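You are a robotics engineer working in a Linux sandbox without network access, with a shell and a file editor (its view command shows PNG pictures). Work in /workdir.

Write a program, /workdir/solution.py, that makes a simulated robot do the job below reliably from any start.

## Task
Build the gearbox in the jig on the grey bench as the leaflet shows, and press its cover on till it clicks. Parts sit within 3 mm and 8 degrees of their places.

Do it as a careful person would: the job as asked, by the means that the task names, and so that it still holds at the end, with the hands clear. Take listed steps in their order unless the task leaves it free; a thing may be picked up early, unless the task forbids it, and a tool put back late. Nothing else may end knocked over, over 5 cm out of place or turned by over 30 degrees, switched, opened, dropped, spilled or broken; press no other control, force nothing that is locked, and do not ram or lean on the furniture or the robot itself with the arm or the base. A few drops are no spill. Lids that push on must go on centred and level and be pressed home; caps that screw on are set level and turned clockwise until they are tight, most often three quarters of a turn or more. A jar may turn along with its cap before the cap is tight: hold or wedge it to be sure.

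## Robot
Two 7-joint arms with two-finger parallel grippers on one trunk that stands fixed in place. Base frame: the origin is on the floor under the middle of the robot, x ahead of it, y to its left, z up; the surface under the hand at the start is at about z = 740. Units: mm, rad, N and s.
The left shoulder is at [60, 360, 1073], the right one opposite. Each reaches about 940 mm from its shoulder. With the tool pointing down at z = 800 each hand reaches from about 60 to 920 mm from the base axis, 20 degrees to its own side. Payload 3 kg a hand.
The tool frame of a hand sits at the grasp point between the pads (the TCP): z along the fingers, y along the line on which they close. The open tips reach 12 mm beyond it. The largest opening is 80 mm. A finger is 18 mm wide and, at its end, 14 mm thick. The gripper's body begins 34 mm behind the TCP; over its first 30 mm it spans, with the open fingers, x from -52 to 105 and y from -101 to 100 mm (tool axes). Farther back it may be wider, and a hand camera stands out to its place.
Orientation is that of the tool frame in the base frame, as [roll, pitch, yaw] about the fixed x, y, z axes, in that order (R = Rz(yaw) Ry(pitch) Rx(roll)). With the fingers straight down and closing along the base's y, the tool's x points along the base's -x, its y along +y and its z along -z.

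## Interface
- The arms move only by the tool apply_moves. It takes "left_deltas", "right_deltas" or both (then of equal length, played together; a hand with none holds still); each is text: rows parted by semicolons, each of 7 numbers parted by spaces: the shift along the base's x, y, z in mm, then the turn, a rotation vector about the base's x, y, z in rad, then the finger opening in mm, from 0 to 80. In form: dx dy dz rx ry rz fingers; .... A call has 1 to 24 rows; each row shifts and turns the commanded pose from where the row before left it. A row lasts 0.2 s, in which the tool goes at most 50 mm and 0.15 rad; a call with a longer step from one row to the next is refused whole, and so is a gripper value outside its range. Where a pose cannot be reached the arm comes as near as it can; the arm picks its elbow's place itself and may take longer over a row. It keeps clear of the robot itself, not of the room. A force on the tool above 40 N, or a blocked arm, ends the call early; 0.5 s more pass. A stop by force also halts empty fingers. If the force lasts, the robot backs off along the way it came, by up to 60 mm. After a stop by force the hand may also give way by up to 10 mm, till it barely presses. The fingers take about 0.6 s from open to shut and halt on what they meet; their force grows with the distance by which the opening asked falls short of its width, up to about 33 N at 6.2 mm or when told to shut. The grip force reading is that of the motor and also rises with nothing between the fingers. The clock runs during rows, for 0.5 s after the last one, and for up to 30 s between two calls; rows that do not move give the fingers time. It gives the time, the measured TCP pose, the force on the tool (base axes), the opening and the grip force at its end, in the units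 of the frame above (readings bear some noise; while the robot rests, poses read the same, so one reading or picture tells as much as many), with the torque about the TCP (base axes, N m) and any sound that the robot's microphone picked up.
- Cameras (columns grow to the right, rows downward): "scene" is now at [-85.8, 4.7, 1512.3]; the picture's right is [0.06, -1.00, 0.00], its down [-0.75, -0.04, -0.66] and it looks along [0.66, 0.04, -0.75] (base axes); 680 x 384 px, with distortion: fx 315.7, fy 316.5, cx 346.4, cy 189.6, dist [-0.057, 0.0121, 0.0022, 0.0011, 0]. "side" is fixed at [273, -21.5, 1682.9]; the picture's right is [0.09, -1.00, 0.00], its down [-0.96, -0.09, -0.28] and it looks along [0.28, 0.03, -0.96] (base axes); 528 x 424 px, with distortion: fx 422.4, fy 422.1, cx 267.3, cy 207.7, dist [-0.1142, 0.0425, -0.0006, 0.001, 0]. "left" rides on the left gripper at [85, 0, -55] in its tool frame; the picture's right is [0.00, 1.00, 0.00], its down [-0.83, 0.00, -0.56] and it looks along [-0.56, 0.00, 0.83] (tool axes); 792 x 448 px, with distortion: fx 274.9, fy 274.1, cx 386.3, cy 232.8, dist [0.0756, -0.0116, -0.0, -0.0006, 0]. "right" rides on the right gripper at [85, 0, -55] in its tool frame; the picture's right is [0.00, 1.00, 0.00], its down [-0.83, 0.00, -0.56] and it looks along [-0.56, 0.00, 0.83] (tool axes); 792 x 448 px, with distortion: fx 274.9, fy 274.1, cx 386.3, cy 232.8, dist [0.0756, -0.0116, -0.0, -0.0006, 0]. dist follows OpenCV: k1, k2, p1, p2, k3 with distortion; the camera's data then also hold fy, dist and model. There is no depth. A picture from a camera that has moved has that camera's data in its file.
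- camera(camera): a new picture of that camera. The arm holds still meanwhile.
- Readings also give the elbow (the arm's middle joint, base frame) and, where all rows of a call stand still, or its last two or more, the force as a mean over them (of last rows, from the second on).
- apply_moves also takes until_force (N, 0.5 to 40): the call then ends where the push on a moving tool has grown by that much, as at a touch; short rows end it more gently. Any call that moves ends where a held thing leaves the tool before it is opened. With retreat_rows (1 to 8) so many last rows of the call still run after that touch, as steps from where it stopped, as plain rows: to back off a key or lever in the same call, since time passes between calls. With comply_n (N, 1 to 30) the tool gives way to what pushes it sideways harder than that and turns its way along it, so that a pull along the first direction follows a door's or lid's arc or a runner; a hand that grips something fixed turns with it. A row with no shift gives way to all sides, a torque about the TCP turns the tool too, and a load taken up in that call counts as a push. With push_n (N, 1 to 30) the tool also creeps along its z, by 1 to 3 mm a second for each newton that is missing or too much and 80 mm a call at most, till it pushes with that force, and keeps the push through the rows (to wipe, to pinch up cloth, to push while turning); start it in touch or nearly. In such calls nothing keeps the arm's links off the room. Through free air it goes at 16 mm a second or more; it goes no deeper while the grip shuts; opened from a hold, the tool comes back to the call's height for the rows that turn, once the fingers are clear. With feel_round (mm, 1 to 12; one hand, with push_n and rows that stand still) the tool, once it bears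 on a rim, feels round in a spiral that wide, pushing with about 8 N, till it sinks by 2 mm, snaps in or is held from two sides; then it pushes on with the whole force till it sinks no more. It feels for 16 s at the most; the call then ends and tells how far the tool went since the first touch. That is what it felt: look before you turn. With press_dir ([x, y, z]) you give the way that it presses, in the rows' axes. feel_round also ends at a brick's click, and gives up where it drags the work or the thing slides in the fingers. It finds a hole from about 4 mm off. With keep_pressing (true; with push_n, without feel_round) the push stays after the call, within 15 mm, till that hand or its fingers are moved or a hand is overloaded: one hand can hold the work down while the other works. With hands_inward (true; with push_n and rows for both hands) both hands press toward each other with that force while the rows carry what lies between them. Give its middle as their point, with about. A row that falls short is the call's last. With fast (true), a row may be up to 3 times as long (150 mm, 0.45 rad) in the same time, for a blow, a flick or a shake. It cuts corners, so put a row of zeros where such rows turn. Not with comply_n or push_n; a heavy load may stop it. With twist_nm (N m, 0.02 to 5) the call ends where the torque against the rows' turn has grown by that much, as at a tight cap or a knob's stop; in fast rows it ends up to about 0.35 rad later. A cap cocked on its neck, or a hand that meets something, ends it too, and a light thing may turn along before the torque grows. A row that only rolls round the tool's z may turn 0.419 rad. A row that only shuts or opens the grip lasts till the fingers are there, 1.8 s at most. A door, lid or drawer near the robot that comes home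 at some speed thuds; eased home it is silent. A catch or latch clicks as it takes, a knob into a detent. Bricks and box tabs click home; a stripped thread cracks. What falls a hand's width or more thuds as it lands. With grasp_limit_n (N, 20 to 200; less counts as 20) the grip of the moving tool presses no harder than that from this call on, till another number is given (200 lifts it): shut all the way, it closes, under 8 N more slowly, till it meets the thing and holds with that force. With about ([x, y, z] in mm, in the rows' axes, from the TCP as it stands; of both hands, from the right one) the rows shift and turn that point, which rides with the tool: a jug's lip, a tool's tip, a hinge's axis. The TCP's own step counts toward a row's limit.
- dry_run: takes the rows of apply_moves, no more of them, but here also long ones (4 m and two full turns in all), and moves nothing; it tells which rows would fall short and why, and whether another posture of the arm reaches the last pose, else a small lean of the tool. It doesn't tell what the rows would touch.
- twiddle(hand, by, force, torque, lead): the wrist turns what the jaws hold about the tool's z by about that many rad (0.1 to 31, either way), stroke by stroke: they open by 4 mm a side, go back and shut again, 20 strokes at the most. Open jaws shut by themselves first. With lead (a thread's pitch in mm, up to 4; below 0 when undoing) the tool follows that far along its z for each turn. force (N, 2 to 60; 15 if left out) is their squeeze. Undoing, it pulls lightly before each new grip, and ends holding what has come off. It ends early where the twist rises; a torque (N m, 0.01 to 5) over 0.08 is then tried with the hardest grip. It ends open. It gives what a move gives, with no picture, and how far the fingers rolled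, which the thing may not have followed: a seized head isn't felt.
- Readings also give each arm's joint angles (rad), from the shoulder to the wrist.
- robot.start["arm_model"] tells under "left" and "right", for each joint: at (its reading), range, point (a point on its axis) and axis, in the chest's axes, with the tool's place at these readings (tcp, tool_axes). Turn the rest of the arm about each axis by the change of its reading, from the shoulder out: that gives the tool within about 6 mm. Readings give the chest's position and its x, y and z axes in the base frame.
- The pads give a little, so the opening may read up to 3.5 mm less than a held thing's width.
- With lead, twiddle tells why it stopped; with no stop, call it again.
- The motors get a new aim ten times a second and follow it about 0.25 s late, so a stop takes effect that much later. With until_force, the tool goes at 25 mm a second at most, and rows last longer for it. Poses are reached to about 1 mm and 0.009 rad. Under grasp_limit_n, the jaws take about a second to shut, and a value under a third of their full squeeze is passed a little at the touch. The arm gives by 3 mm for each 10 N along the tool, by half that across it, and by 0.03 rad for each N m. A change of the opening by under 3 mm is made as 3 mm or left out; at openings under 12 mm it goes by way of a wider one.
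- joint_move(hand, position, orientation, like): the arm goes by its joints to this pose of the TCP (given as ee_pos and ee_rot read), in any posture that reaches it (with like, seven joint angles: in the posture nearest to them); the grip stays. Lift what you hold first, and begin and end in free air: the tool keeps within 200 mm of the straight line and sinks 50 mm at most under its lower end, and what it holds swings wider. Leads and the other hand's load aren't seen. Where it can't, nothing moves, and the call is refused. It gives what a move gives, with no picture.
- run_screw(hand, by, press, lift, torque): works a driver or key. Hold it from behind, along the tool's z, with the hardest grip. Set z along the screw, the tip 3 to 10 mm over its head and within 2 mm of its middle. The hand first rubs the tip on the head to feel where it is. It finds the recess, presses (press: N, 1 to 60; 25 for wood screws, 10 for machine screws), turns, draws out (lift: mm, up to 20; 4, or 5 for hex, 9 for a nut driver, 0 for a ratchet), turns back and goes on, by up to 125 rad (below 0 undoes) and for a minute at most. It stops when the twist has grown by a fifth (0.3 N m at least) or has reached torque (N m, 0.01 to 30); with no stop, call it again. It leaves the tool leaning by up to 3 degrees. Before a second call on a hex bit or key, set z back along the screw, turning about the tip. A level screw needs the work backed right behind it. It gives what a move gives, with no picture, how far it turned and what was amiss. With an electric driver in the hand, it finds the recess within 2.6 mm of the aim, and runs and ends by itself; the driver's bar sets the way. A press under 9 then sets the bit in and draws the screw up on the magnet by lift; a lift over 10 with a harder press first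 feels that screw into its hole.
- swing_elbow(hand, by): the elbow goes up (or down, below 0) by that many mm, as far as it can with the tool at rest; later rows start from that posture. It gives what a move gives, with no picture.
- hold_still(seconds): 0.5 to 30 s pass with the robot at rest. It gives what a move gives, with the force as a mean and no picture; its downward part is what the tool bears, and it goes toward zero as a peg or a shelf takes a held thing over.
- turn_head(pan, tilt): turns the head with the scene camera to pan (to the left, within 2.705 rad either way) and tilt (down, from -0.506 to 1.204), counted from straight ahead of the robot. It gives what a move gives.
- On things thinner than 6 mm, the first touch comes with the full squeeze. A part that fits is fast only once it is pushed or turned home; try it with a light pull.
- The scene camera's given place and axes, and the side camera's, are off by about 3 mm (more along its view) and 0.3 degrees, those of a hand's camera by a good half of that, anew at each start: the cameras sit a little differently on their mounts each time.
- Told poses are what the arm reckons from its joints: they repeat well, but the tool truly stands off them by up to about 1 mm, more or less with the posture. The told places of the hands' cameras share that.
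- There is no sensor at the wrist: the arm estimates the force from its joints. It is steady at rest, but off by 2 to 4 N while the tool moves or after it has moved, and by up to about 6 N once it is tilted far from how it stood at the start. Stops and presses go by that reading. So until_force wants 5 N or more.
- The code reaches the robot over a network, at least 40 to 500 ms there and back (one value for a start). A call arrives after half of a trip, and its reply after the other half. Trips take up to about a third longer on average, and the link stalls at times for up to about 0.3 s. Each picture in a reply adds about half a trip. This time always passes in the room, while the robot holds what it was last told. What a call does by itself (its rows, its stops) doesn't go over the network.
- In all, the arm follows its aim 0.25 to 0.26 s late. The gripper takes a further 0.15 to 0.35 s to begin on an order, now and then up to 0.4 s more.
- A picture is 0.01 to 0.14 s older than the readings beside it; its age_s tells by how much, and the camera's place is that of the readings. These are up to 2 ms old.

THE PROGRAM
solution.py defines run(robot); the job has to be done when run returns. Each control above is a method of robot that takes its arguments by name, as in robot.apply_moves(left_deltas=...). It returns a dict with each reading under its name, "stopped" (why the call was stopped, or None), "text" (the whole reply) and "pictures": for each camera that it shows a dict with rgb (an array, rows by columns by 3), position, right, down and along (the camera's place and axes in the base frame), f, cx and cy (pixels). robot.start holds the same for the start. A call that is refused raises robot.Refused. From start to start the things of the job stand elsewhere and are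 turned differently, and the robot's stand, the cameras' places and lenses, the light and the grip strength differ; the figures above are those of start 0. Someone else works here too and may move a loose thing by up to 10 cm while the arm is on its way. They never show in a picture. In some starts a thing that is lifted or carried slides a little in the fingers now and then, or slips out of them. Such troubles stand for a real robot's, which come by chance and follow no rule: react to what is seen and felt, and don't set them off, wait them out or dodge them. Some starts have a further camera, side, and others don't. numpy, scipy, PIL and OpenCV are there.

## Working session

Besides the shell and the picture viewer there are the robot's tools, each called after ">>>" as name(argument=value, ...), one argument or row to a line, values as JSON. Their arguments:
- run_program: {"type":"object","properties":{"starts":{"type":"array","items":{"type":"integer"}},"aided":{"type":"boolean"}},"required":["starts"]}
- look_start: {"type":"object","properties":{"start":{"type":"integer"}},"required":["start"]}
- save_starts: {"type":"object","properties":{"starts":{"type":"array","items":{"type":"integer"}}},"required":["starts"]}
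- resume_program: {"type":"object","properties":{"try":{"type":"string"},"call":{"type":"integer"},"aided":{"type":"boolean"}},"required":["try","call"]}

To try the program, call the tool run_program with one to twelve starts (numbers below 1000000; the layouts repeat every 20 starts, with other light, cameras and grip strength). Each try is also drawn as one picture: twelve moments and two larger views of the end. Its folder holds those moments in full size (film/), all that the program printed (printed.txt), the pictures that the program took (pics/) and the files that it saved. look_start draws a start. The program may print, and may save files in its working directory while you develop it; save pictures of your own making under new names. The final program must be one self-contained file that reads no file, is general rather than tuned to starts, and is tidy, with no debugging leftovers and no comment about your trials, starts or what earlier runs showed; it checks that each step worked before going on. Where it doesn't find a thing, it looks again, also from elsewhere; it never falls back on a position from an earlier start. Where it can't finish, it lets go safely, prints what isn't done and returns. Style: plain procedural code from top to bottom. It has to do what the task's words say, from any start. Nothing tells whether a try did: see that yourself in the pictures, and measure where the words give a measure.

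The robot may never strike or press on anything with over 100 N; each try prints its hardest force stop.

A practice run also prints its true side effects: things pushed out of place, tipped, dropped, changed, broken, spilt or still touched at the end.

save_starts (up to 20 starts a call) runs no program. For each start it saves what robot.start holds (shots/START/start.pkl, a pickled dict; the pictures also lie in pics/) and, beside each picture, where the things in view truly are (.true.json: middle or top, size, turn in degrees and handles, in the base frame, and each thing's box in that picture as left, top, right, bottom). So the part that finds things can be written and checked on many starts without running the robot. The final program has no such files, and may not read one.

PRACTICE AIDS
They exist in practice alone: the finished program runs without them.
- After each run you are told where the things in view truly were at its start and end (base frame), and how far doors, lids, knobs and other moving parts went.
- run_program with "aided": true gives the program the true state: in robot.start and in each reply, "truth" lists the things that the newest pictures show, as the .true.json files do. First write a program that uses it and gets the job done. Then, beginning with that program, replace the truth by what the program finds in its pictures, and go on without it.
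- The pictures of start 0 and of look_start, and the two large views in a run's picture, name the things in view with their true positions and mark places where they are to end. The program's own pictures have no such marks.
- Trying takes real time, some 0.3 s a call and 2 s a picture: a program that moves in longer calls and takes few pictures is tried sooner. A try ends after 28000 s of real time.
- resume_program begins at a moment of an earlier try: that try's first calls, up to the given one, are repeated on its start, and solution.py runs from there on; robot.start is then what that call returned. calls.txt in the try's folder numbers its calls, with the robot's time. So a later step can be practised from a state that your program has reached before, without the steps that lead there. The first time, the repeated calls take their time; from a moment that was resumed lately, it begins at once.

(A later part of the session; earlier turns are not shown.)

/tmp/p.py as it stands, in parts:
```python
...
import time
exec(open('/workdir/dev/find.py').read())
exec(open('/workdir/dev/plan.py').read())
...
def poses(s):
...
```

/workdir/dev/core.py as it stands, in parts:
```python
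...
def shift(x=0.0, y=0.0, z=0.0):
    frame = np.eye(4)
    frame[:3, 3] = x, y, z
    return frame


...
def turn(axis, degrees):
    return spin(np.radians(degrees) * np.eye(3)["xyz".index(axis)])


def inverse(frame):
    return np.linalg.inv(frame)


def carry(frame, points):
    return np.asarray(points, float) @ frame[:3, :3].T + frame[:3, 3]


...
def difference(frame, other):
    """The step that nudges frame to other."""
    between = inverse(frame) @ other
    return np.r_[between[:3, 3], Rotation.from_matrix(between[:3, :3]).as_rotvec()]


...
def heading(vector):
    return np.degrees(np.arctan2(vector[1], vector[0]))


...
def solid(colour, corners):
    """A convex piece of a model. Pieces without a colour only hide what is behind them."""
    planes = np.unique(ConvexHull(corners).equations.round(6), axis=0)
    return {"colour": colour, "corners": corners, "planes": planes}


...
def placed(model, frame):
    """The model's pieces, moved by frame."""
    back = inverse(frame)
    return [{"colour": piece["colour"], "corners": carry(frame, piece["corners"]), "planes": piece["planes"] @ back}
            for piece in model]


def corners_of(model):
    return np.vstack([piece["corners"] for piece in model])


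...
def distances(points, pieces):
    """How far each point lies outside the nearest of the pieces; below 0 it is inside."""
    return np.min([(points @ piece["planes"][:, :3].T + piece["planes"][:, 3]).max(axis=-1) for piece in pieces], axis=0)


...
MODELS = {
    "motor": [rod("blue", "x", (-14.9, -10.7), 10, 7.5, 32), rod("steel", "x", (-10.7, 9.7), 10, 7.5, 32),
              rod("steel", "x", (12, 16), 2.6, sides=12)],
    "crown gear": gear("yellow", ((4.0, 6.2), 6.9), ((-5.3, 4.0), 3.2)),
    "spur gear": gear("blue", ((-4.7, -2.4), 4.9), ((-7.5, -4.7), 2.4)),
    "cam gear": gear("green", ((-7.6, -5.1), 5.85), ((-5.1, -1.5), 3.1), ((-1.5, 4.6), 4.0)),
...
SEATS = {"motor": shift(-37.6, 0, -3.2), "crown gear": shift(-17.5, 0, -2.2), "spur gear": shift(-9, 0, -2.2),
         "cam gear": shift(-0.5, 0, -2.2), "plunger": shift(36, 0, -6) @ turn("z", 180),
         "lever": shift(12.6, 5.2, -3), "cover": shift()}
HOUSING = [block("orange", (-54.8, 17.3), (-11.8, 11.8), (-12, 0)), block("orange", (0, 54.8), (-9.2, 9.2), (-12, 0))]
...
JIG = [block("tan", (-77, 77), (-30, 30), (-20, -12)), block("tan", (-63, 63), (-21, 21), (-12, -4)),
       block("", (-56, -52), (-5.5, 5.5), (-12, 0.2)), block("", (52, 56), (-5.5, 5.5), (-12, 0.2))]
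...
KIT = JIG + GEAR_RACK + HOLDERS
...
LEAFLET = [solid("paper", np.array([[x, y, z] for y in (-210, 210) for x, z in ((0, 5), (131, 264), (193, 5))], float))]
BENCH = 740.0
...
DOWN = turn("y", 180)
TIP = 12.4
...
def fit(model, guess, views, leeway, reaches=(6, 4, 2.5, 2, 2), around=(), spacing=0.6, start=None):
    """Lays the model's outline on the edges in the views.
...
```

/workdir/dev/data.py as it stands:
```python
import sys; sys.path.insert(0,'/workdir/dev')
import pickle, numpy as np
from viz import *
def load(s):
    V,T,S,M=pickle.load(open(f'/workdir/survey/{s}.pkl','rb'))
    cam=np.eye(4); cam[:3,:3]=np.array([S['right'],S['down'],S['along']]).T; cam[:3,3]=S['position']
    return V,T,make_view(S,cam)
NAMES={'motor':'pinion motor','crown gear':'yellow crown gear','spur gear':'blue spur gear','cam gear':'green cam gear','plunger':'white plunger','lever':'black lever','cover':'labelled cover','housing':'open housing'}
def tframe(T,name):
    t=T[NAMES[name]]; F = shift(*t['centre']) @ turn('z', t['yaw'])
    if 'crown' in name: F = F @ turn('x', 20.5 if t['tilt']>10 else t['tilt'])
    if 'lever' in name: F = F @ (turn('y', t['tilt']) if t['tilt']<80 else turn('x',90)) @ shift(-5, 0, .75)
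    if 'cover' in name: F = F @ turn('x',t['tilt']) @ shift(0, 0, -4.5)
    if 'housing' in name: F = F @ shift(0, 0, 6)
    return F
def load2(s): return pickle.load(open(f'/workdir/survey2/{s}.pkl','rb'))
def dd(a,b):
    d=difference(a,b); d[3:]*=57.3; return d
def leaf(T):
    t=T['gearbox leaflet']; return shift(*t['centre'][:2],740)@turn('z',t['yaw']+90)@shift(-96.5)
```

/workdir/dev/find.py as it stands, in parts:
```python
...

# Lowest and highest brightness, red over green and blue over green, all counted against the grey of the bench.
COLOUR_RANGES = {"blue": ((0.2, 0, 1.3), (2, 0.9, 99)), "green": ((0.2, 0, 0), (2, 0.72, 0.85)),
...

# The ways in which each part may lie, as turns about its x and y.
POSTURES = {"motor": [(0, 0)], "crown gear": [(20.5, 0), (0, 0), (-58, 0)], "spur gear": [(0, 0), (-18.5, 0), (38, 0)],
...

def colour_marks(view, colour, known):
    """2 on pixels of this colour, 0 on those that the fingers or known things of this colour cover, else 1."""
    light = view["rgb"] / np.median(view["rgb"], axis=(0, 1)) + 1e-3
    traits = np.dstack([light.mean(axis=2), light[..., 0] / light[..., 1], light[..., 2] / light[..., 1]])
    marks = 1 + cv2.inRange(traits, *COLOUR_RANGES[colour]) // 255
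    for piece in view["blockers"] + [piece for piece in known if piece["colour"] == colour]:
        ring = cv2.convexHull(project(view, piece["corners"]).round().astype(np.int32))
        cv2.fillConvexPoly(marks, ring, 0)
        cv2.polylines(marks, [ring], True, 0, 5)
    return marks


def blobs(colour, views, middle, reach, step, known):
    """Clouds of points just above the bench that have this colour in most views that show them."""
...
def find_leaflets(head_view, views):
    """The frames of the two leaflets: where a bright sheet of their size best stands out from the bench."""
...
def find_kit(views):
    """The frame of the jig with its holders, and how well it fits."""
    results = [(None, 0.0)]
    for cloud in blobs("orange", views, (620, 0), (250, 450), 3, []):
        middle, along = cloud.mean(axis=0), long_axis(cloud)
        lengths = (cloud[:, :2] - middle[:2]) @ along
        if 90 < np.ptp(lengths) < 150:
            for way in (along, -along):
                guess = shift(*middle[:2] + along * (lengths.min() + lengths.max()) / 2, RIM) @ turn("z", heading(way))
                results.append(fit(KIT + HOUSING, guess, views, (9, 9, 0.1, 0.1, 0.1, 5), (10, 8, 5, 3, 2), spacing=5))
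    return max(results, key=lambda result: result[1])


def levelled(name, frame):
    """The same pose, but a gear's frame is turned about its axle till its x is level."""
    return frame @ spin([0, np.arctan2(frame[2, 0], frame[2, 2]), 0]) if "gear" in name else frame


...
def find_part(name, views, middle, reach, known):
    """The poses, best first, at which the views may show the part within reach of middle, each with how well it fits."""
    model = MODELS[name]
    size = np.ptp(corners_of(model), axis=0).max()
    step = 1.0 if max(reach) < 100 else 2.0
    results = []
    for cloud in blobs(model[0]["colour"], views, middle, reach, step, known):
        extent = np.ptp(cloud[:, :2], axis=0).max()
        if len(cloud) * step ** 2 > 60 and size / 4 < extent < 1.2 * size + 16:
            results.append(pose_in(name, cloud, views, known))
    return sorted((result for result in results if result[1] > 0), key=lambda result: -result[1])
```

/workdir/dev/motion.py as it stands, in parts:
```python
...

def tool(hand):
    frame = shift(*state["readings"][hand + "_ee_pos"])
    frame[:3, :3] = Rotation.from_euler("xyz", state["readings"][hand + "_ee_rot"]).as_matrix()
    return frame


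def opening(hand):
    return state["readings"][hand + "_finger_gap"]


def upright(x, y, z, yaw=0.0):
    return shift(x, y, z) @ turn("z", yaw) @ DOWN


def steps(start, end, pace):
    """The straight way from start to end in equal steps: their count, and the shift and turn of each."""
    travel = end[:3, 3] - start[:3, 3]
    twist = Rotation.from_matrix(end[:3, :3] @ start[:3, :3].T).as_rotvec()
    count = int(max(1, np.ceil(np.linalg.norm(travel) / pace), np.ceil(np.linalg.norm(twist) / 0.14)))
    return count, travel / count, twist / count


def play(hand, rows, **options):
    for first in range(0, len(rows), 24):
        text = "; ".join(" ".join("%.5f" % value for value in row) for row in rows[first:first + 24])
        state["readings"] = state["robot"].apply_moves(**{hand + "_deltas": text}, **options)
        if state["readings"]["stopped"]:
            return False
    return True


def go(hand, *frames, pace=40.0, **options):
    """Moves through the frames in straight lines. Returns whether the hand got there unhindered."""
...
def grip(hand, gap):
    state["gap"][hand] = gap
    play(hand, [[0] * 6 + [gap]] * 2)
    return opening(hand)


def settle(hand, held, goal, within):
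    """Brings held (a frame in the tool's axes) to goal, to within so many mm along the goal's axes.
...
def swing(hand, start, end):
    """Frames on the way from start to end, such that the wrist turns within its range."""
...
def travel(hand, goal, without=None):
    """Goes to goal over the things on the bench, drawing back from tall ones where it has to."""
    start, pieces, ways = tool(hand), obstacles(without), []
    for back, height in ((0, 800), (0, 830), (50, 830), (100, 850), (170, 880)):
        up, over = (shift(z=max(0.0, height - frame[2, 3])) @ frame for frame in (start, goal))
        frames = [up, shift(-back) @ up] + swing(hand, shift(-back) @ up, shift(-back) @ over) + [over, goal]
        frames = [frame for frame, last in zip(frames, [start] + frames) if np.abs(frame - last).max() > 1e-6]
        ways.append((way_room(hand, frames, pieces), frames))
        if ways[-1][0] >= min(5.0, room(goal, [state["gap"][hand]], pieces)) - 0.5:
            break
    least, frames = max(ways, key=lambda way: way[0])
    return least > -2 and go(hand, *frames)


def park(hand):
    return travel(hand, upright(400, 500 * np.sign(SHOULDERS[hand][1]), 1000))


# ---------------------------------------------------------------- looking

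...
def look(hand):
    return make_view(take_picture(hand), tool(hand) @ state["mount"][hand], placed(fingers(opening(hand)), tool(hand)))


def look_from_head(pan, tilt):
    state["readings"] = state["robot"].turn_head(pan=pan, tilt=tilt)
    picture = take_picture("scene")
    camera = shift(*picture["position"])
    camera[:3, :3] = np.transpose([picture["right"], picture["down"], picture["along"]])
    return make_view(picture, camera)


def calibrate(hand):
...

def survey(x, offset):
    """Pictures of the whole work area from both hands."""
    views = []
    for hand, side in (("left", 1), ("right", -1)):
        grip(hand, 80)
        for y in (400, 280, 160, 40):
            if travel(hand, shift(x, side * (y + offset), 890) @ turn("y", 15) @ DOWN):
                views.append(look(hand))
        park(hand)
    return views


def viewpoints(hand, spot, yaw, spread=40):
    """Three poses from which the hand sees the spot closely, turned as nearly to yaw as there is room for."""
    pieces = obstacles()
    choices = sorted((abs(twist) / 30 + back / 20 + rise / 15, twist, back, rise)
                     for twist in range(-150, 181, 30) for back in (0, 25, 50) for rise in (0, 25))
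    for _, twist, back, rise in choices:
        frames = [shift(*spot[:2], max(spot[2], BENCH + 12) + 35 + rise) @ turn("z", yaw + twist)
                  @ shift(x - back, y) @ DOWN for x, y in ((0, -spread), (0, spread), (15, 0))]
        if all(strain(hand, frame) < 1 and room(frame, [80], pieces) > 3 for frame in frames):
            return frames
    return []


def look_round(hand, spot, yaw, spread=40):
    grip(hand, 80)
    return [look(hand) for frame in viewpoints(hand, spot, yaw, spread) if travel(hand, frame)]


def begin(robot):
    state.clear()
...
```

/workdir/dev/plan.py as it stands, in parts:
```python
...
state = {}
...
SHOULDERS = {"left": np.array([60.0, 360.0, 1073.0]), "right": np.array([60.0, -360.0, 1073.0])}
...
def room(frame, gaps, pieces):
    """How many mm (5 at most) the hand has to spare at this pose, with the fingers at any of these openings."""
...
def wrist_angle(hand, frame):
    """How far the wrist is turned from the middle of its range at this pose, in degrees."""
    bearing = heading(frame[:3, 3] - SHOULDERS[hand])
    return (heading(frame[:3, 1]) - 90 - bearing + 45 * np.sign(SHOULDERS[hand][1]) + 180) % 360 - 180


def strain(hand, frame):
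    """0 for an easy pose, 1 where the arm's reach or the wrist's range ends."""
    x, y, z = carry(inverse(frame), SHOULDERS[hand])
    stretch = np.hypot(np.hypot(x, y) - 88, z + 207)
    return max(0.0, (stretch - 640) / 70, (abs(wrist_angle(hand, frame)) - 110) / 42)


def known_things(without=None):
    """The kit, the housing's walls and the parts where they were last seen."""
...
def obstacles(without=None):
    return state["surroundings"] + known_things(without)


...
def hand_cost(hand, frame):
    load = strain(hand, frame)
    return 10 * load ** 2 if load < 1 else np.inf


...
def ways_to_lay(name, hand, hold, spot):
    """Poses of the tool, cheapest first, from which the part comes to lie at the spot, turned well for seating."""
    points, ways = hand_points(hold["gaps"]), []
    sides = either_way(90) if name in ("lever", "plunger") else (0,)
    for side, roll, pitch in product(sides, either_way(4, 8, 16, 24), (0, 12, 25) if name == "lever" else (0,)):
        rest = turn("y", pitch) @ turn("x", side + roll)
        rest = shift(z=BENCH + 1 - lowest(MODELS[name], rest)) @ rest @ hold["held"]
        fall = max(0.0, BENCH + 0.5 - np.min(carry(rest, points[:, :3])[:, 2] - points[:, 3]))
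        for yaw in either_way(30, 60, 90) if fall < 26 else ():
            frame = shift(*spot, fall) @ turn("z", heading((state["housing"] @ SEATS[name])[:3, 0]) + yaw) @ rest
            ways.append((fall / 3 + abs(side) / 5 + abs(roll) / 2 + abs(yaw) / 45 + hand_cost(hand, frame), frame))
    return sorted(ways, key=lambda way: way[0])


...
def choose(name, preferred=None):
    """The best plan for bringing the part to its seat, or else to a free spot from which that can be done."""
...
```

```bash
cd /workdir; python - <<'E'
s=open('dev/find.py').read()
old=s[s.index('# Lowest and highest'):s.index('# The ways in which')]
s=s.replace(old,'''# Lowest and highest brightness, red over green, blue over green and saturation, counted against the bench's grey.
COLOUR_RANGES = {"blue": ((0.2, 0, 1.3, 0), (2, 0.9, 99, 1)), "green": ((0.2, 0, 0, 0), (2, 0.72, 0.85, 1)),
                 "yellow": ((0.3, 1.1, 0, 0), (2, 1.55, 0.5, 1)), "orange": ((0.3, 1.7, 0, 0), (2, 99, 0.8, 1)),
                 "white": ((1.25, 0.9, 0.9, 0), (9, 1.1, 1.1, 1)), "black": ((0, 0.8, 0.8, 0), (0.52, 1.2, 1.25, 1)),
                 "any": ((0.2, 0, 0, 0.35), (2, 99, 99, 1))}

''')
s=s.replace('''    traits = np.dstack([light.mean(axis=2), light[..., 0] / light[..., 1], light[..., 2] / light[..., 1]])
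''','''    traits = np.dstack([light.mean(axis=2), light[..., 0] / light[..., 1], light[..., 2] / light[..., 1],
                        np.ptp(light, axis=2) / light.max(axis=2)])
''')
s=s.replace('''if piece["colour"] == colour]:''','''if colour in (piece["colour"], "any")]:''')
s=s.replace('''def levelled(''','''def find_clutter(views, known):
    """Upright prisms round the other colourful things on the bench."""
    clouds = [cloud for cloud in blobs("any", views, WORK_MIDDLE, WORK_REACH + 100, 4, known) if len(cloud) > 50]
    return [solid("", np.vstack([cloud * [1, 1, 0] + [x, y, z] for x, y in product((-2, 2), repeat=2)
                                 for z in (BENCH, BENCH + 38)])) for cloud in clouds]


def levelled(''')
s=s.replace('''blobs("orange", views, (620, 0), (250, 450), 3, [])''','''blobs("orange", views, WORK_MIDDLE, WORK_REACH, 3, [])''')
s=s.replace('''

def colour_marks(''','''
WORK_MIDDLE, WORK_REACH = np.array([620, 0]), np.array([270, 450])


def colour_marks(''',1)
s=s.replace('''        if len(cloud) * step ** 2 > 60 and size / 4 < extent < 1.2 * size + 16:
''','''        if len(cloud) * step ** 2 > 60 and size / 4 < extent < 1.2 * size + 16:
''')
open('dev/find.py','w').write(s)
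E
cat > /tmp/t6.py <<'E'
exec(open('/tmp/p.py').read().split("if __name__")[0])
for s in range(0,20):
    V,T,S,C=load2(s); H,L,P=poses(s)
    known=placed(KIT+HOUSING,H)+placed(LEAFLET,L)+sum([placed(MODELS[n],f) for n,f in P.items()],[])
    t0=time.time(); cl=find_clutter(V,known)
    print(s,round(time.time()-t0,1),[(carry(inverse(H),c['corners']).min(0)[:2].round().astype(int).tolist(),carry(inverse(H),c['corners']).max(0)[:2].round().astype(int).tolist()) for c in cl])
E
OMP_NUM_THREADS=1 python /tmp/t6.py
```

```text
0 0.6 [([312, -87], [452, 57]), ([488, -71], [532, 41]), ([368, 77], [512, 165]), ([308, 77], [400, 161])]
1 0.6 [([312, -89], [456, 59]), ([492, -77], [532, -9]), ([416, 75], [532, 147]), ([312, 75], [424, 163])]
2 0.5 [([318, -89], [454, 55]), ([494, -81], [582, 79]), ([466, 71], [582, 147]), ([310, 71], [474, 163])]
3 0.5 [([316, -95], [416, 57])]
4 0.5 [([318, -89], [454, 55]), ([494, -81], [582, 79]), ([158, 47], [198, 75]), ([454, 71], [582, 139]), ([310, 71], [466, 155])]
5 0.5 [([312, -83], [456, 57]), ([488, -71], [532, 37]), ([376, 81], [512, 169]), ([308, 81], [400, 165])]
6 0.5 [([312, -87], [456, 57]), ([488, -71], [532, 33]), ([380, 77], [512, 169]), ([312, 77], [404, 161])]
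7 0.5 [([312, -83], [432, 57]), ([172, -15], [264, 37]), ([308, 77], [416, 169])]
8 0.5 [([312, -83], [456, 57]), ([488, -71], [532, 41]), ([372, 77], [516, 169]), ([312, 77], [400, 165])]
9 0.5 [([318, -83], [454, 57]), ([490, -75], [582, 61]), ([430, 77], [578, 169]), ([310, 77], [458, 165])]
10 0.5 [([312, -95], [452, 57]), ([496, -87], [632, 97]), ([312, 65], [528, 113])]
11 0.5 [([314, -89], [454, 55]), ([490, -81], [582, 75]), ([470, 71], [578, 139]), ([310, 71], [482, 155])]
12 0.5 [([318, -91], [454, 61]), ([494, -71], [582, 101]), ([314, 73], [482, 125])]
13 0.5 [([312, -87], [452, 53]), ([488, -75], [532, 45]), ([312, 73], [512, 165])]
14 0.5 [([312, -83], [452, 57]), ([488, -71], [532, 37]), ([372, 77], [512, 169]), ([308, 77], [400, 165])]
15 0.5 [([312, -83], [456, 57]), ([488, -71], [532, 45]), ([312, 77], [512, 165])]
16 0.5 [([312, -95], [452, 57]), ([312, 65], [428, 109])]
17 0.5 [([312, -83], [432, 57]), ([308, 81], [420, 173])]
18 0.5 [([312, -89], [456, 59]), ([492, -77], [532, -13]), ([420, 79], [532, 147]), ([316, 79], [424, 167])]
19 0.5 [([312, -83], [456, 57]), ([488, -71], [532, 41]), ([128, 53], [196, 77]), ([368, 77], [520, 169]), ([312, 81], [400, 165])]
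```

```bash
cd /workdir; python - <<'E'
s=open('dev/find.py').read()
s=s.replace('''    clouds = [cloud for cloud in blobs("any", views, WORK_MIDDLE, WORK_REACH + 100, 4, known) if len(cloud) > 50]
''','''    clouds = [cloud for cloud in blobs("any", views, WORK_MIDDLE, WORK_REACH + 100, 4, known)
              if len(cloud) > 50 and np.median(distances(cloud, known)) > 20]
''')
open('dev/find.py','w').write(s)

s=open('dev/plan.py').read()
s=s.replace('''    return state["surroundings"] + known_things(without)''','''    return state["leaflets"] + state["clutter"] + known_things(without)''')
s=s.replace('''    load = strain(hand, frame)
    return 10 * load ** 2 if load < 1 else np.inf
''','''    """The cost of the arm's strain at this pose, and of the failures that it has had there."""
    load = strain(hand, frame)
    doubt = sum(cost for other, pose, cost in state["doubts"]
                if other == hand and np.all(np.abs(frame - pose)[:3] < [0.15, 0.15, 0.15, 8]))
    return 10 * load ** 2 + doubt if load < 1 else np.inf
''')
s=s.replace('''            ways.append((fall / 3 + abs(side) / 5 + abs(roll) / 2 + abs(yaw) / 45 + hand_cost(hand, frame), frame))
''','''            cost = fall / 3 + abs(side) / 5 + abs(roll) / 2 + (25 - pitch) / 12 * (name == "lever") + abs(yaw) / 45
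            ways.append((cost + hand_cost(hand, frame), frame))
''')
open('dev/plan.py','w').write(s)

s=open('dev/motion.py').read()
s=s.replace('''def play(hand, rows, **options):
    for first in range(0, len(rows), 24):
        text = "; ".join(" ".join("%.5f" % value for value in row) for row in rows[first:first + 24])
        state["readings"] = state["robot"].apply_moves(**{hand + "_deltas": text}, **options)
''','''def deltas(hand, rows):
    return {hand + "_deltas": "; ".join(" ".join("%.5f" % value for value in row) for row in rows)}


def play(hand, rows, **options):
    for first in range(0, len(rows), 24):
        state["readings"] = state["robot"].apply_moves(**deltas(hand, rows[first:first + 24]), **options)
''')
s=s.replace('''((0, 800), (0, 830), (50, 830), (100, 850), (170, 880))''','''((0, 810), (0, 840), (50, 840), (100, 860), (170, 880))''')
old=s[s.index('def park('):s.index('# ---------------------------------------------------------------- looking')]
s=s.replace(old,'''def in_reach(hand, goal):
    rows, start = [], tool(hand)
    for frame in swing(hand, start, shift(z=50) @ goal) + [goal]:
        count, travel, twist = steps(start, frame, 40)
        rows.append([*count * travel, *count * twist, state["gap"][hand]])
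        start = frame
    return "short" not in state["robot"].dry_run(**deltas(hand, rows))["text"]


def park(hand):
    return travel(hand, upright(*PARKING[hand]))


def use(hand):
    """Clears the work area of the other hand."""
    for other, place in PARKING.items():
        if other != hand and np.linalg.norm(tool(other)[:3, 3] - place) > 10:
            park(other)


''')
s=s.replace('''def tool(hand):''','''PARKING = {"left": (400, 500, 1000), "right": (330, -600, 950)}


def tool(hand):''',1)
old=s[s.index('def survey('):]
s=s.replace(old,'''def survey(x, offset):
    """Pictures of the whole work area from both hands."""
    views = []
    for hand, side in (("left", 1), ("right", -1)):
        use(hand)
        grip(hand, 80)
        for frame in [shift(x, side * (y + offset), 890) @ turn("y", 15) @ DOWN for y in (400, 280, 160, 40)] + [
                upright(x - 40, side * 130, 900)]:
            if travel(hand, frame):
                views.append(look(hand))
    return views


def viewpoints(hand, spot, yaw):
    """Three poses from which the hand sees the spot closely, turned as nearly to yaw as there is room for."""
    pieces = obstacles()
    choices = sorted((abs(twist) / 30 + back / 20 + rise / 15, twist, back, rise)
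                     for twist in range(-150, 181, 30) for back in (0, 25, 50) for rise in (0, 25))
    for _, twist, back, rise in choices:
        frames = [shift(*spot[:2], max(spot[2], BENCH + 12) + 35 + rise) @ turn("z", yaw + twist)
                  @ shift(x - back, y) @ DOWN for x, y in ((0, -40), (0, 40), (15, 0))]
        if all(strain(hand, frame) < 1 and room(frame, [80], pieces) > 3 for frame in frames):
            return frames
    return []


def look_round(hand, spot, yaw):
    use(hand)
    grip(hand, 80)
    return [look(hand) for frame in viewpoints(hand, spot, yaw) if travel(hand, frame)]
''')
open('dev/motion.py','w').write(s)
E
cat > dev/task.py <<'E'


# ---------------------------------------------------------------- knowing where things are

SURVEYS = ((560, 0), (630, 45), (490, -30))


def middle_of(name, frame):
    corners = corners_of(MODELS[name])
    return carry(frame, (corners.min(axis=0) + corners.max(axis=0)) / 2)


def yaw_of(frame):
    """The turn of a tool pose about the upright, as upright() counts it."""
    return heading(frame[:3, 1]) - 90


def housing_yaw(hand):
    """The turn at which the hand works along the housing."""
    along = heading(state["housing"][:3, 0])
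    return min(along, along + 180, key=lambda yaw: abs(wrist_angle(hand, upright(*state["housing"][:3, 3], yaw))))


def candidates(name, views):
    """The poses at which a survey may show the part, best first, leaving out what is known to be something else."""
    others = state["leaflets"] + [piece for piece in known_things(name) if piece["colour"] not in ("tan", "black")]
    found = find_part(name, views, WORK_MIDDLE, WORK_REACH, known_things(name))
    return [frame for frame, share in found if share > 0.3 and distances(middle_of(name, frame), others) > 2]


def get_ready():
    """Calibrates the hands' cameras and finds the leaflets, the jig and the parts."""
    for hand, side in (("left", 1), ("right", -1)):
        go(hand, upright(400, side * 420, 1000))
    for hand, side in (("left", 1), ("right", -1)):
        for y in (420, 340, 480):
            if go(hand, upright(400, side * y, 850)) and calibrate(hand) > 0.4:
                break
        park(hand)
    head_view = look_from_head(-0.15, 0.8)
    for x, offset in SURVEYS:
        views = survey(x, offset)
        state["leaflets"] = [piece for frame in find_leaflets(head_view, views) for piece in placed(LEAFLET, frame @ shift(-3))]
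        housing, share = find_kit(views)
        if share > 0.2:
            break
    else:
        return False
    state["housing"] = housing
    for name in reversed(MODELS):
        for frame in candidates(name, views)[:1]:
            state["parts"][name] = frame
    state["clutter"] = find_clutter(views, obstacles())
    return True


def fit_housing(hand, views):
    around = placed(JIG, state["housing"]) + [piece for name, frame in state["parts"].items()
                                              for piece in placed(MODELS[name], frame)]
    frame, share = fit(HOUSING, state["housing"], views, (3, 3, 3, 0.05, 0.05, 1), around=around, spacing=1)
    if share > 0.4:
        state.update(housing=frame, measured_by=hand)
    return share > 0.4


def measure_housing(hand):
    """Measures the housing with the hand that is to put a part into it."""
    if state["measured_by"] != hand:
        views = look_round(hand, state["housing"][:3, 3], housing_yaw(hand))
        return len(views) > 1 and fit_housing(hand, views)
    return True


def look_at(name, hand, yaw):
    """Looks closely where the part is thought to be. Notes its pose, or forgets it if the part isn't there."""
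    model = MODELS[name]
    for _ in range(3):
        guess, at_seat = state["parts"][name], seated(name)
        spot = middle_of(name, guess)
        views = look_round(hand, spot, yaw)
        if len(views) < 2:
            break
        if at_seat:
            fit_housing(hand, views)
        known = known_things(name)
        tilt = 0.3 if name == "motor" and not at_seat else 4
        frame, share = fit(model, guess, views, (2, 2, 2, tilt, tilt, 4), around=known, spacing=0.4)
        reach = np.ptp(corners_of(model), axis=0).max() / 2 + 40
        found = [(levelled(name, frame), share + 0.05)] + find_part(name, views, spot[:2], (reach, reach), known)
        frame, share = max(found, key=lambda result: result[1])
        note(name, hand, views, found, guess)
        if share < (0.42 if name == "motor" else 0.52):
            break
        state["parts"][name] = frame
        state["clutter"] = [piece for piece in state["clutter"] if distances(middle_of(name, frame), [piece]) > 0]
        if np.linalg.norm(middle_of(name, frame) - spot) < 15:
            return True
    del state["parts"][name]
    return False


def nearer_hand(frame):
    return "left" if frame[1, 3] > 0 else "right"


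def search(name):
    """Looks for the part all over the bench."""
    for x, offset in SURVEYS:
        for frame in candidates(name, survey(x, offset))[:3]:
            state["parts"][name] = frame
            if look_at(name, nearer_hand(frame), 0):
                return True
    return False


def seated(name):
    """Whether the part was last seen, or put, well within the tolerance of its seat."""
    error = difference(state["housing"] @ SEATS[name], state["parts"][name])
    return np.linalg.norm(error[:3]) < 2.2 + (name == "cover") and np.linalg.norm(error[3:]) < np.radians(6)


# ---------------------------------------------------------------- handling the parts

def reachable_plan(name, preferred):
    for _ in range(8):
        plan = choose(name, preferred)
        if plan is None:
            break
        short = [plan[key] for key in ("take", "put") if not in_reach(plan["hand"], plan[key])]
        if not short:
            return plan
        state["doubts"] += [(plan["hand"], frame, np.inf) for frame in short]
    return None


def in_hand(name, hand, held):
    """How far the part is seen from where the hand should hold it (mm), and how well it is seen."""
    frame = tool(hand) @ held
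    view = look(hand)
    seen, share = fit(MODELS[name], frame, [view], (1.5, 0.3, 1.5, 2, 3, 1), around=known_things(name), spacing=0.4)
    note_hand(name, hand, view, frame, seen, share)
    return np.linalg.norm(middle_of(name, seen) - middle_of(name, frame)), share


def take(name, plan):
    """Grips and lifts the part. Returns its frame in the tool's axes, or None if the hand is empty."""
    hand, (width, wide) = plan["hand"], plan["gaps"]
    hover = plan["take"] @ shift(z=-16)
    grip(hand, wide)
    if not travel(hand, hover):
        return None
    off, share = in_hand(name, hand, inverse(tool(hand)) @ state["parts"][name])
    if share < 0.25 or off > 3:
        return None
    if not (go(hand, plan["take"], until_force=10) and settle(hand, np.eye(4), plan["take"], (0.4, 0.4, 0.3))):
        go(hand, hover, pace=8)
        return None
    miss = difference(plan["take"], tool(hand))
    held = shift(-miss[0], 0, -miss[2]) @ inverse(plan["held"])
    squeeze = max(0.0, width - 4)
    grip(hand, squeeze)
    in_hand(name, hand, held)
    go(hand, shift(z=18) @ tool(hand), pace=6)
    return held if opening(hand) > squeeze + 0.5 else None


def let_go(hand):
    grip(hand, min(80.0, opening(hand) + 5))
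    go(hand, shift(z=18) @ tool(hand), pace=8)


def put(name, plan, held):
    """Carries the part to its place, lowers it and lets go."""
    hand, goal = plan["hand"], plan["put"] @ inverse(plan["held"])
    lowered = goal @ inverse(held)
    if travel(hand, shift(z=12) @ lowered, name):
        in_hand(name, hand, held)
        if go(hand, lowered, until_force=8) and plan["seats"]:
            settle(hand, held, goal, (0.4, 0.25, 0.5))
            if name == "cover":
                go(hand, shift(z=-6) @ tool(hand), until_force=5)
    state["parts"][name] = state["housing"] @ SEATS[name] if plan["seats"] else tool(hand) @ held
    let_go(hand)


def install(name):
    """Brings the part to its seat, by way of a free spot where need be, till it is seen to sit there."""
    hand = state["measured_by"] or "left"
    for _ in range(14):
        if name not in state["parts"] and not search(name):
            return False
        plan = None if seated(name) else reachable_plan(name, hand)
        if plan:
            hand = plan["hand"]
            if plan["seats"]:
                measure_housing(hand)
        elif not seated(name):
            hand = nearer_hand(state["parts"][name])
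        if not look_at(name, hand, yaw_of(plan["take"]) if plan else housing_yaw(hand)):
            continue
        if seated(name):
            return True
        plan = reachable_plan(name, hand)
        note_plan(name, plan)
        if plan is None:
            return False
        if plan["hand"] == hand and (state["measured_by"] == hand or not plan["seats"]):
            state["doubts"].append((hand, plan["take"], 1.5))
            held = take(name, plan)
            if held is not None:
                put(name, plan, held)
        hand = plan["hand"]
    return False


def press_cover():
    """Presses the middle of the cover with the shut fingers till it snaps home."""
    hand = state["measured_by"]
    above = upright(*carry(state["parts"]["cover"], (-3, 0, TIP + 16)), housing_yaw(hand))
    grip(hand, 0)
    if not travel(hand, above):
        return False
    go(hand, shift(z=-12) @ above, until_force=5)
    clicked = False
    for force in (15, 25, 30):
        clicked = clicked or bool(state["readings"].get("heard"))
        if not clicked:
            play(hand, [[0] * 7] * 6, push_n=force)
            note_press(hand, force)
    clicked = clicked or bool(state["readings"].get("heard"))
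    go(hand, shift(z=20) @ above)
    return clicked


def build():
    """Does the job. Returns what is left undone, if anything."""
    if not get_ready():
        return "the jig was not found"
    inner = [name for name in MODELS if name != "cover"]
    for name in inner + inner + ["cover"]:
        if not install(name):
            return "the %s is not in its place" % name
    if not press_cover():
        return "the cover has not clicked"
    return None


def run(robot):
    state.clear()
    state.update(robot=robot, readings=robot.start, gap={"left": 80.0, "right": 80.0}, mount={}, parts={}, leaflets=[],
                 clutter=[], doubts=[], measured_by=None, random=np.random.default_rng(0))
    state["aim"] = {hand: tool(hand) for hand in SHOULDERS}
    undone = build()
    for hand in SHOULDERS:
        park(hand)
    print("Not finished: " + undone + "." if undone else "The gearbox is built and its cover has clicked.")
E
cat > dev/log.py <<'E'


# DEBUG
import pickle, time
np.set_printoptions(precision=1, suppress=True, linewidth=170)
LOG, TR, KEEP = [], {}, []
NAMES = {'motor': 'pinion motor', 'crown gear': 'yellow crown gear', 'spur gear': 'blue spur gear', 'cam gear': 'green cam gear', 'plunger': 'white plunger', 'lever': 'black lever', 'cover': 'labelled cover', 'housing': 'open housing'}
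CALLS = [0]
def log(*a):
    with open('log.txt', 'a') as f: print('%4d %4.0f' % (CALLS[0], state['readings']['t']), *a, file=f)
def dd(a, b):
    d = difference(a, b); d[3:] *= 57.3; return d
def take_picture(camera):
    r = state["robot"].camera(camera=camera)
    for t in r.get('truth', []): TR[t['name']] = t
    return r["pictures"][camera]
def tr(name, F=None):
    t = TR.get(NAMES[name])
    if not t: return ''
    return 'T%s y%d t%d' % (np.array(t['centre']) - middle_of(name, F) if F is not None else np.array(t['centre']), t['yaw'], t['tilt'])
def keep(tag, views, name, frame, **k):
    with open('keep.pkl', 'ab') as f:
        pickle.dump(dict(tag=tag, views=[dict(v, maps={}, rgb=cv2.imencode('.png', v['rgb'])[1]) for v in views], name=name, frame=frame, housing=state['housing'], parts=dict(state['parts']), truth=dict(TR), call=CALLS[0], **k), f)
def descr(F):
    return '%s y%d p%d r%d' % (F[:3, 3], (yaw_of(F) + 180) % 360 - 180, np.degrees(np.arcsin(F[2, 0])), np.degrees(np.arcsin(F[2, 1])))
def note(name, hand, views, found, guess):
    F, s = max(found, key=lambda r: r[1])
    e = dd(state['housing'] @ SEATS[name], F)
    log('look', name, hand, ['%.2f' % r[1] for r in found], 'SEAT %s' % e if np.linalg.norm(e[:3]) < 15 else 'at %s moved %s' % (F[:3, 3], dd(guess, F)), tr(name, F), 'H', state['housing'][:3, 3])
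    keep('look', views, name, F, guess=guess)
def note_hand(name, hand, view, frame, seen, share):
    log('   hand', dd(frame, seen), '%.2f' % share, 'gap', opening(hand), tr(name, frame))
    keep('hand', [view], name, frame, tool=tool(hand), seen=seen)
def note_plan(name, p):
    if p is None: log('NO PLAN', name)
    else: log('plan', name, p['hand'], 'seat' if p['seats'] else 'RELAY', 'c%.1f' % p['cost'], p['gaps'], 'take', descr(p['take']), 'put', descr(p['put']))
def note_press(hand, force):
    log('press', force, '%.1f' % (tool(hand)[2, 3] - state['housing'][2, 3] - TIP), state['readings'].get('heard'), state['readings'][hand + '_wrist_force'])
class Spy:
    def __init__(self, robot): self.robot = robot; self.start = robot.start; self.Refused = robot.Refused
    def __getattr__(self, key):
        def call(**k):
            r = getattr(self.robot, key)(**k); CALLS[0] += 1
            if r.get('stopped') or r.get('heard'): log('!!', key, {a: b for a, b in k.items() if 'deltas' not in a}, r.get('stopped'), r.get('heard'))
            return r
        return call
def wrap(name, show=lambda r: not r):
    f = globals()[name]
    def g(*a, **k):
        r = f(*a, **k)
        if show(r): log('..', name, [x for x in a if isinstance(x, (str, int))], r if np.isscalar(r) or r is None else '')
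        return r
    globals()[name] = g
for n in ('travel', 'settle', 'in_reach', 'look_at', 'measure_housing', 'fit_housing'): wrap(n)
wrap('take', lambda r: r is None); wrap('search', lambda r: True); wrap('calibrate', lambda r: True)
_ready = get_ready
def get_ready():
    r = _ready()
    t = TR.get('gearbox leaflet')
    if t:
        L = shift(*t['centre'][:2], 740) @ turn('z', t['yaw'] + 90) @ shift(-96.5)
        log('leaflet', [carry(inverse(L), p['corners'][[0, 3]])[:, :2].ravel() for p in state['leaflets']])
    log('ready', {n: tr(n, f) for n, f in state['parts'].items()}, len(state['clutter']))
    return r
_run = run
def run(robot):
    t0 = time.time()
    _run(Spy(robot))
    log('end', round(time.time() - t0))
E
cat > build.sh <<'E'
cd /workdir; cat dev/core.py dev/find.py dev/plan.py dev/motion.py dev/task.py dev/log.py $@ > solution.py; python -c "import solution"
E
sh build.sh
```

```text
(no output)
```

>>> run_program(
  starts=[0,14],
  aided=true,
)

```text
start 0: the program ran to its end; ended at 572 s after 377 calls; force stops 0; side effects: none; picture: runs/021_start0/film.png
truly, at the start (base frame, mm): pinion motor middle [470.0, 147.0, 748.0], turned 16.0 degrees; yellow crown gear middle [730.0, 86.0, 745.0], turned -7.0 degrees; blue spur gear middle [575.0, 197.0, 760.0], turned -90.0 degrees; green cam gear middle [575.0, 113.0, 760.0], turned -90.0 degrees; white plunger middle [575.0, -160.0, 757.0], turned 90.0 degrees; black lever middle [560.0, -256.0, 747.0], turned 8.0 degrees; labelled cover middle [715.0, -112.0, 744.0], turned -69.0 degrees; open housing middle [615.0, -20.0, 754.0], turned -90.0 degrees; orange fish middle [730.0, -360.0, 759.0], turned -140.0 degrees; pond disc middle [600.0, -405.0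, 754.0], turned -90.0 degrees; orange fish middle [730.0, -404.0, 759.0], turned -90.0 degrees; gearbox leaflet middle [891.0, 45.0, 873.0], turned -83.0 degrees; orange fish middle [730.0, -448.0, 759.0], turned -40.0 degrees; purple fish middle [730.0, -492.0, 759.0], turned -115.0 degrees
truly, at the end (base frame, mm): pinion motor middle [615.0, 16.0, 757.0], turned -91.0 degrees; yellow crown gear middle [616.0, -3.0, 758.0], turned -90.0 degrees; blue spur gear middle [615.0, -11.0, 758.0], turned -90.0 degrees; green cam gear middle [615.0, -20.0, 758.0], turned -90.0 degrees; white plunger middle [615.0, -57.0, 754.0], turned 90.0 degrees; black lever middle [621.0, -38.0, 757.0], turned -89.0 degrees; labelled cover middle [715.0, -112.0, 744.0], turned -69.0 degrees; game tub middle [615.0, -619.0, 755.0], turned -90.0 degrees; game motor middle [566.0, -781.0, 748.0], turned -4.0 degrees; pond disc middle [600.0, -405.0, 754.0], turned -90.0 degrees; purple fish middle [730.0, -580.0, 759.0], turned -15.0 degrees; purple fish middle [730.0, -536.0, 759.0], turned -65.0 degrees
Not finished: the lever is not in its place.

start 14: the program ran to its end; ended at 226 s after 145 calls; force stops 0; side effects: none; picture: runs/021_start14/film.png
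truly, at the start (base frame, mm): pinion motor middle [515.0, 97.0, 748.0], turned -17.0 degrees; yellow crown gear middle [548.0, -153.0, 746.0], turned 128.0 degrees; blue spur gear middle [575.0, 197.0, 760.0], turned -90.0 degrees; green cam gear middle [575.0, 113.0, 760.0], turned -90.0 degrees; white plunger middle [575.0, -160.0, 757.0], turned 90.0 degrees; black lever middle [513.0, -240.0, 747.0], turned 118.0 degrees; labelled cover middle [675.0, -185.0, 754.0], turned -90.0 degrees; orange fish middle [730.0, -360.0, 759.0], turned -140.0 degrees; open housing middle [615.0, -20.0, 754.0], turned -90.0 degrees; pond disc middle [600.0, -405.0, 754.0], turned -90.0 degrees; orange fish middle [730.0, -404.0, 759.0], turned -90.0 degrees; gearbox leaflet middle [854.0, -62.0, 873.0], turned -78.0 degrees; orange fish middle [730.0, -448.0, 759.0], turned -40.0 degrees; purple fish middle [730.0, -492.0, 759.0], turned -115.0 degrees
truly, at the end (base frame, mm): pinion motor middle [615.0, 17.0, 757.0], turned -90.0 degrees; yellow crown gear middle [615.0, -3.0, 758.0], turned -90.0 degrees; blue spur gear middle [575.0, 197.0, 760.0], turned -90.0 degrees; green cam gear middle [575.0, 113.0, 760.0], turned -90.0 degrees; white plunger middle [575.0, -160.0, 757.0], turned 90.0 degrees; black lever middle [513.0, -240.0, 747.0], turned 118.0 degrees; labelled cover middle [675.0, -185.0, 754.0], turned -90.0 degrees; game tub middle [615.0, -619.0, 755.0], turned -90.0 degrees; game motor middle [566.0, -781.0, 748.0], turned -4.0 degrees; pond disc middle [600.0, -405.0, 754.0], turned -90.0 degrees; purple fish middle [730.0, -580.0, 759.0], turned -15.0 degrees; purple fish middle [730.0, -536.0, 759.0], turned -65.0 degrees
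Not finished: the crown gear is not in its place.
```

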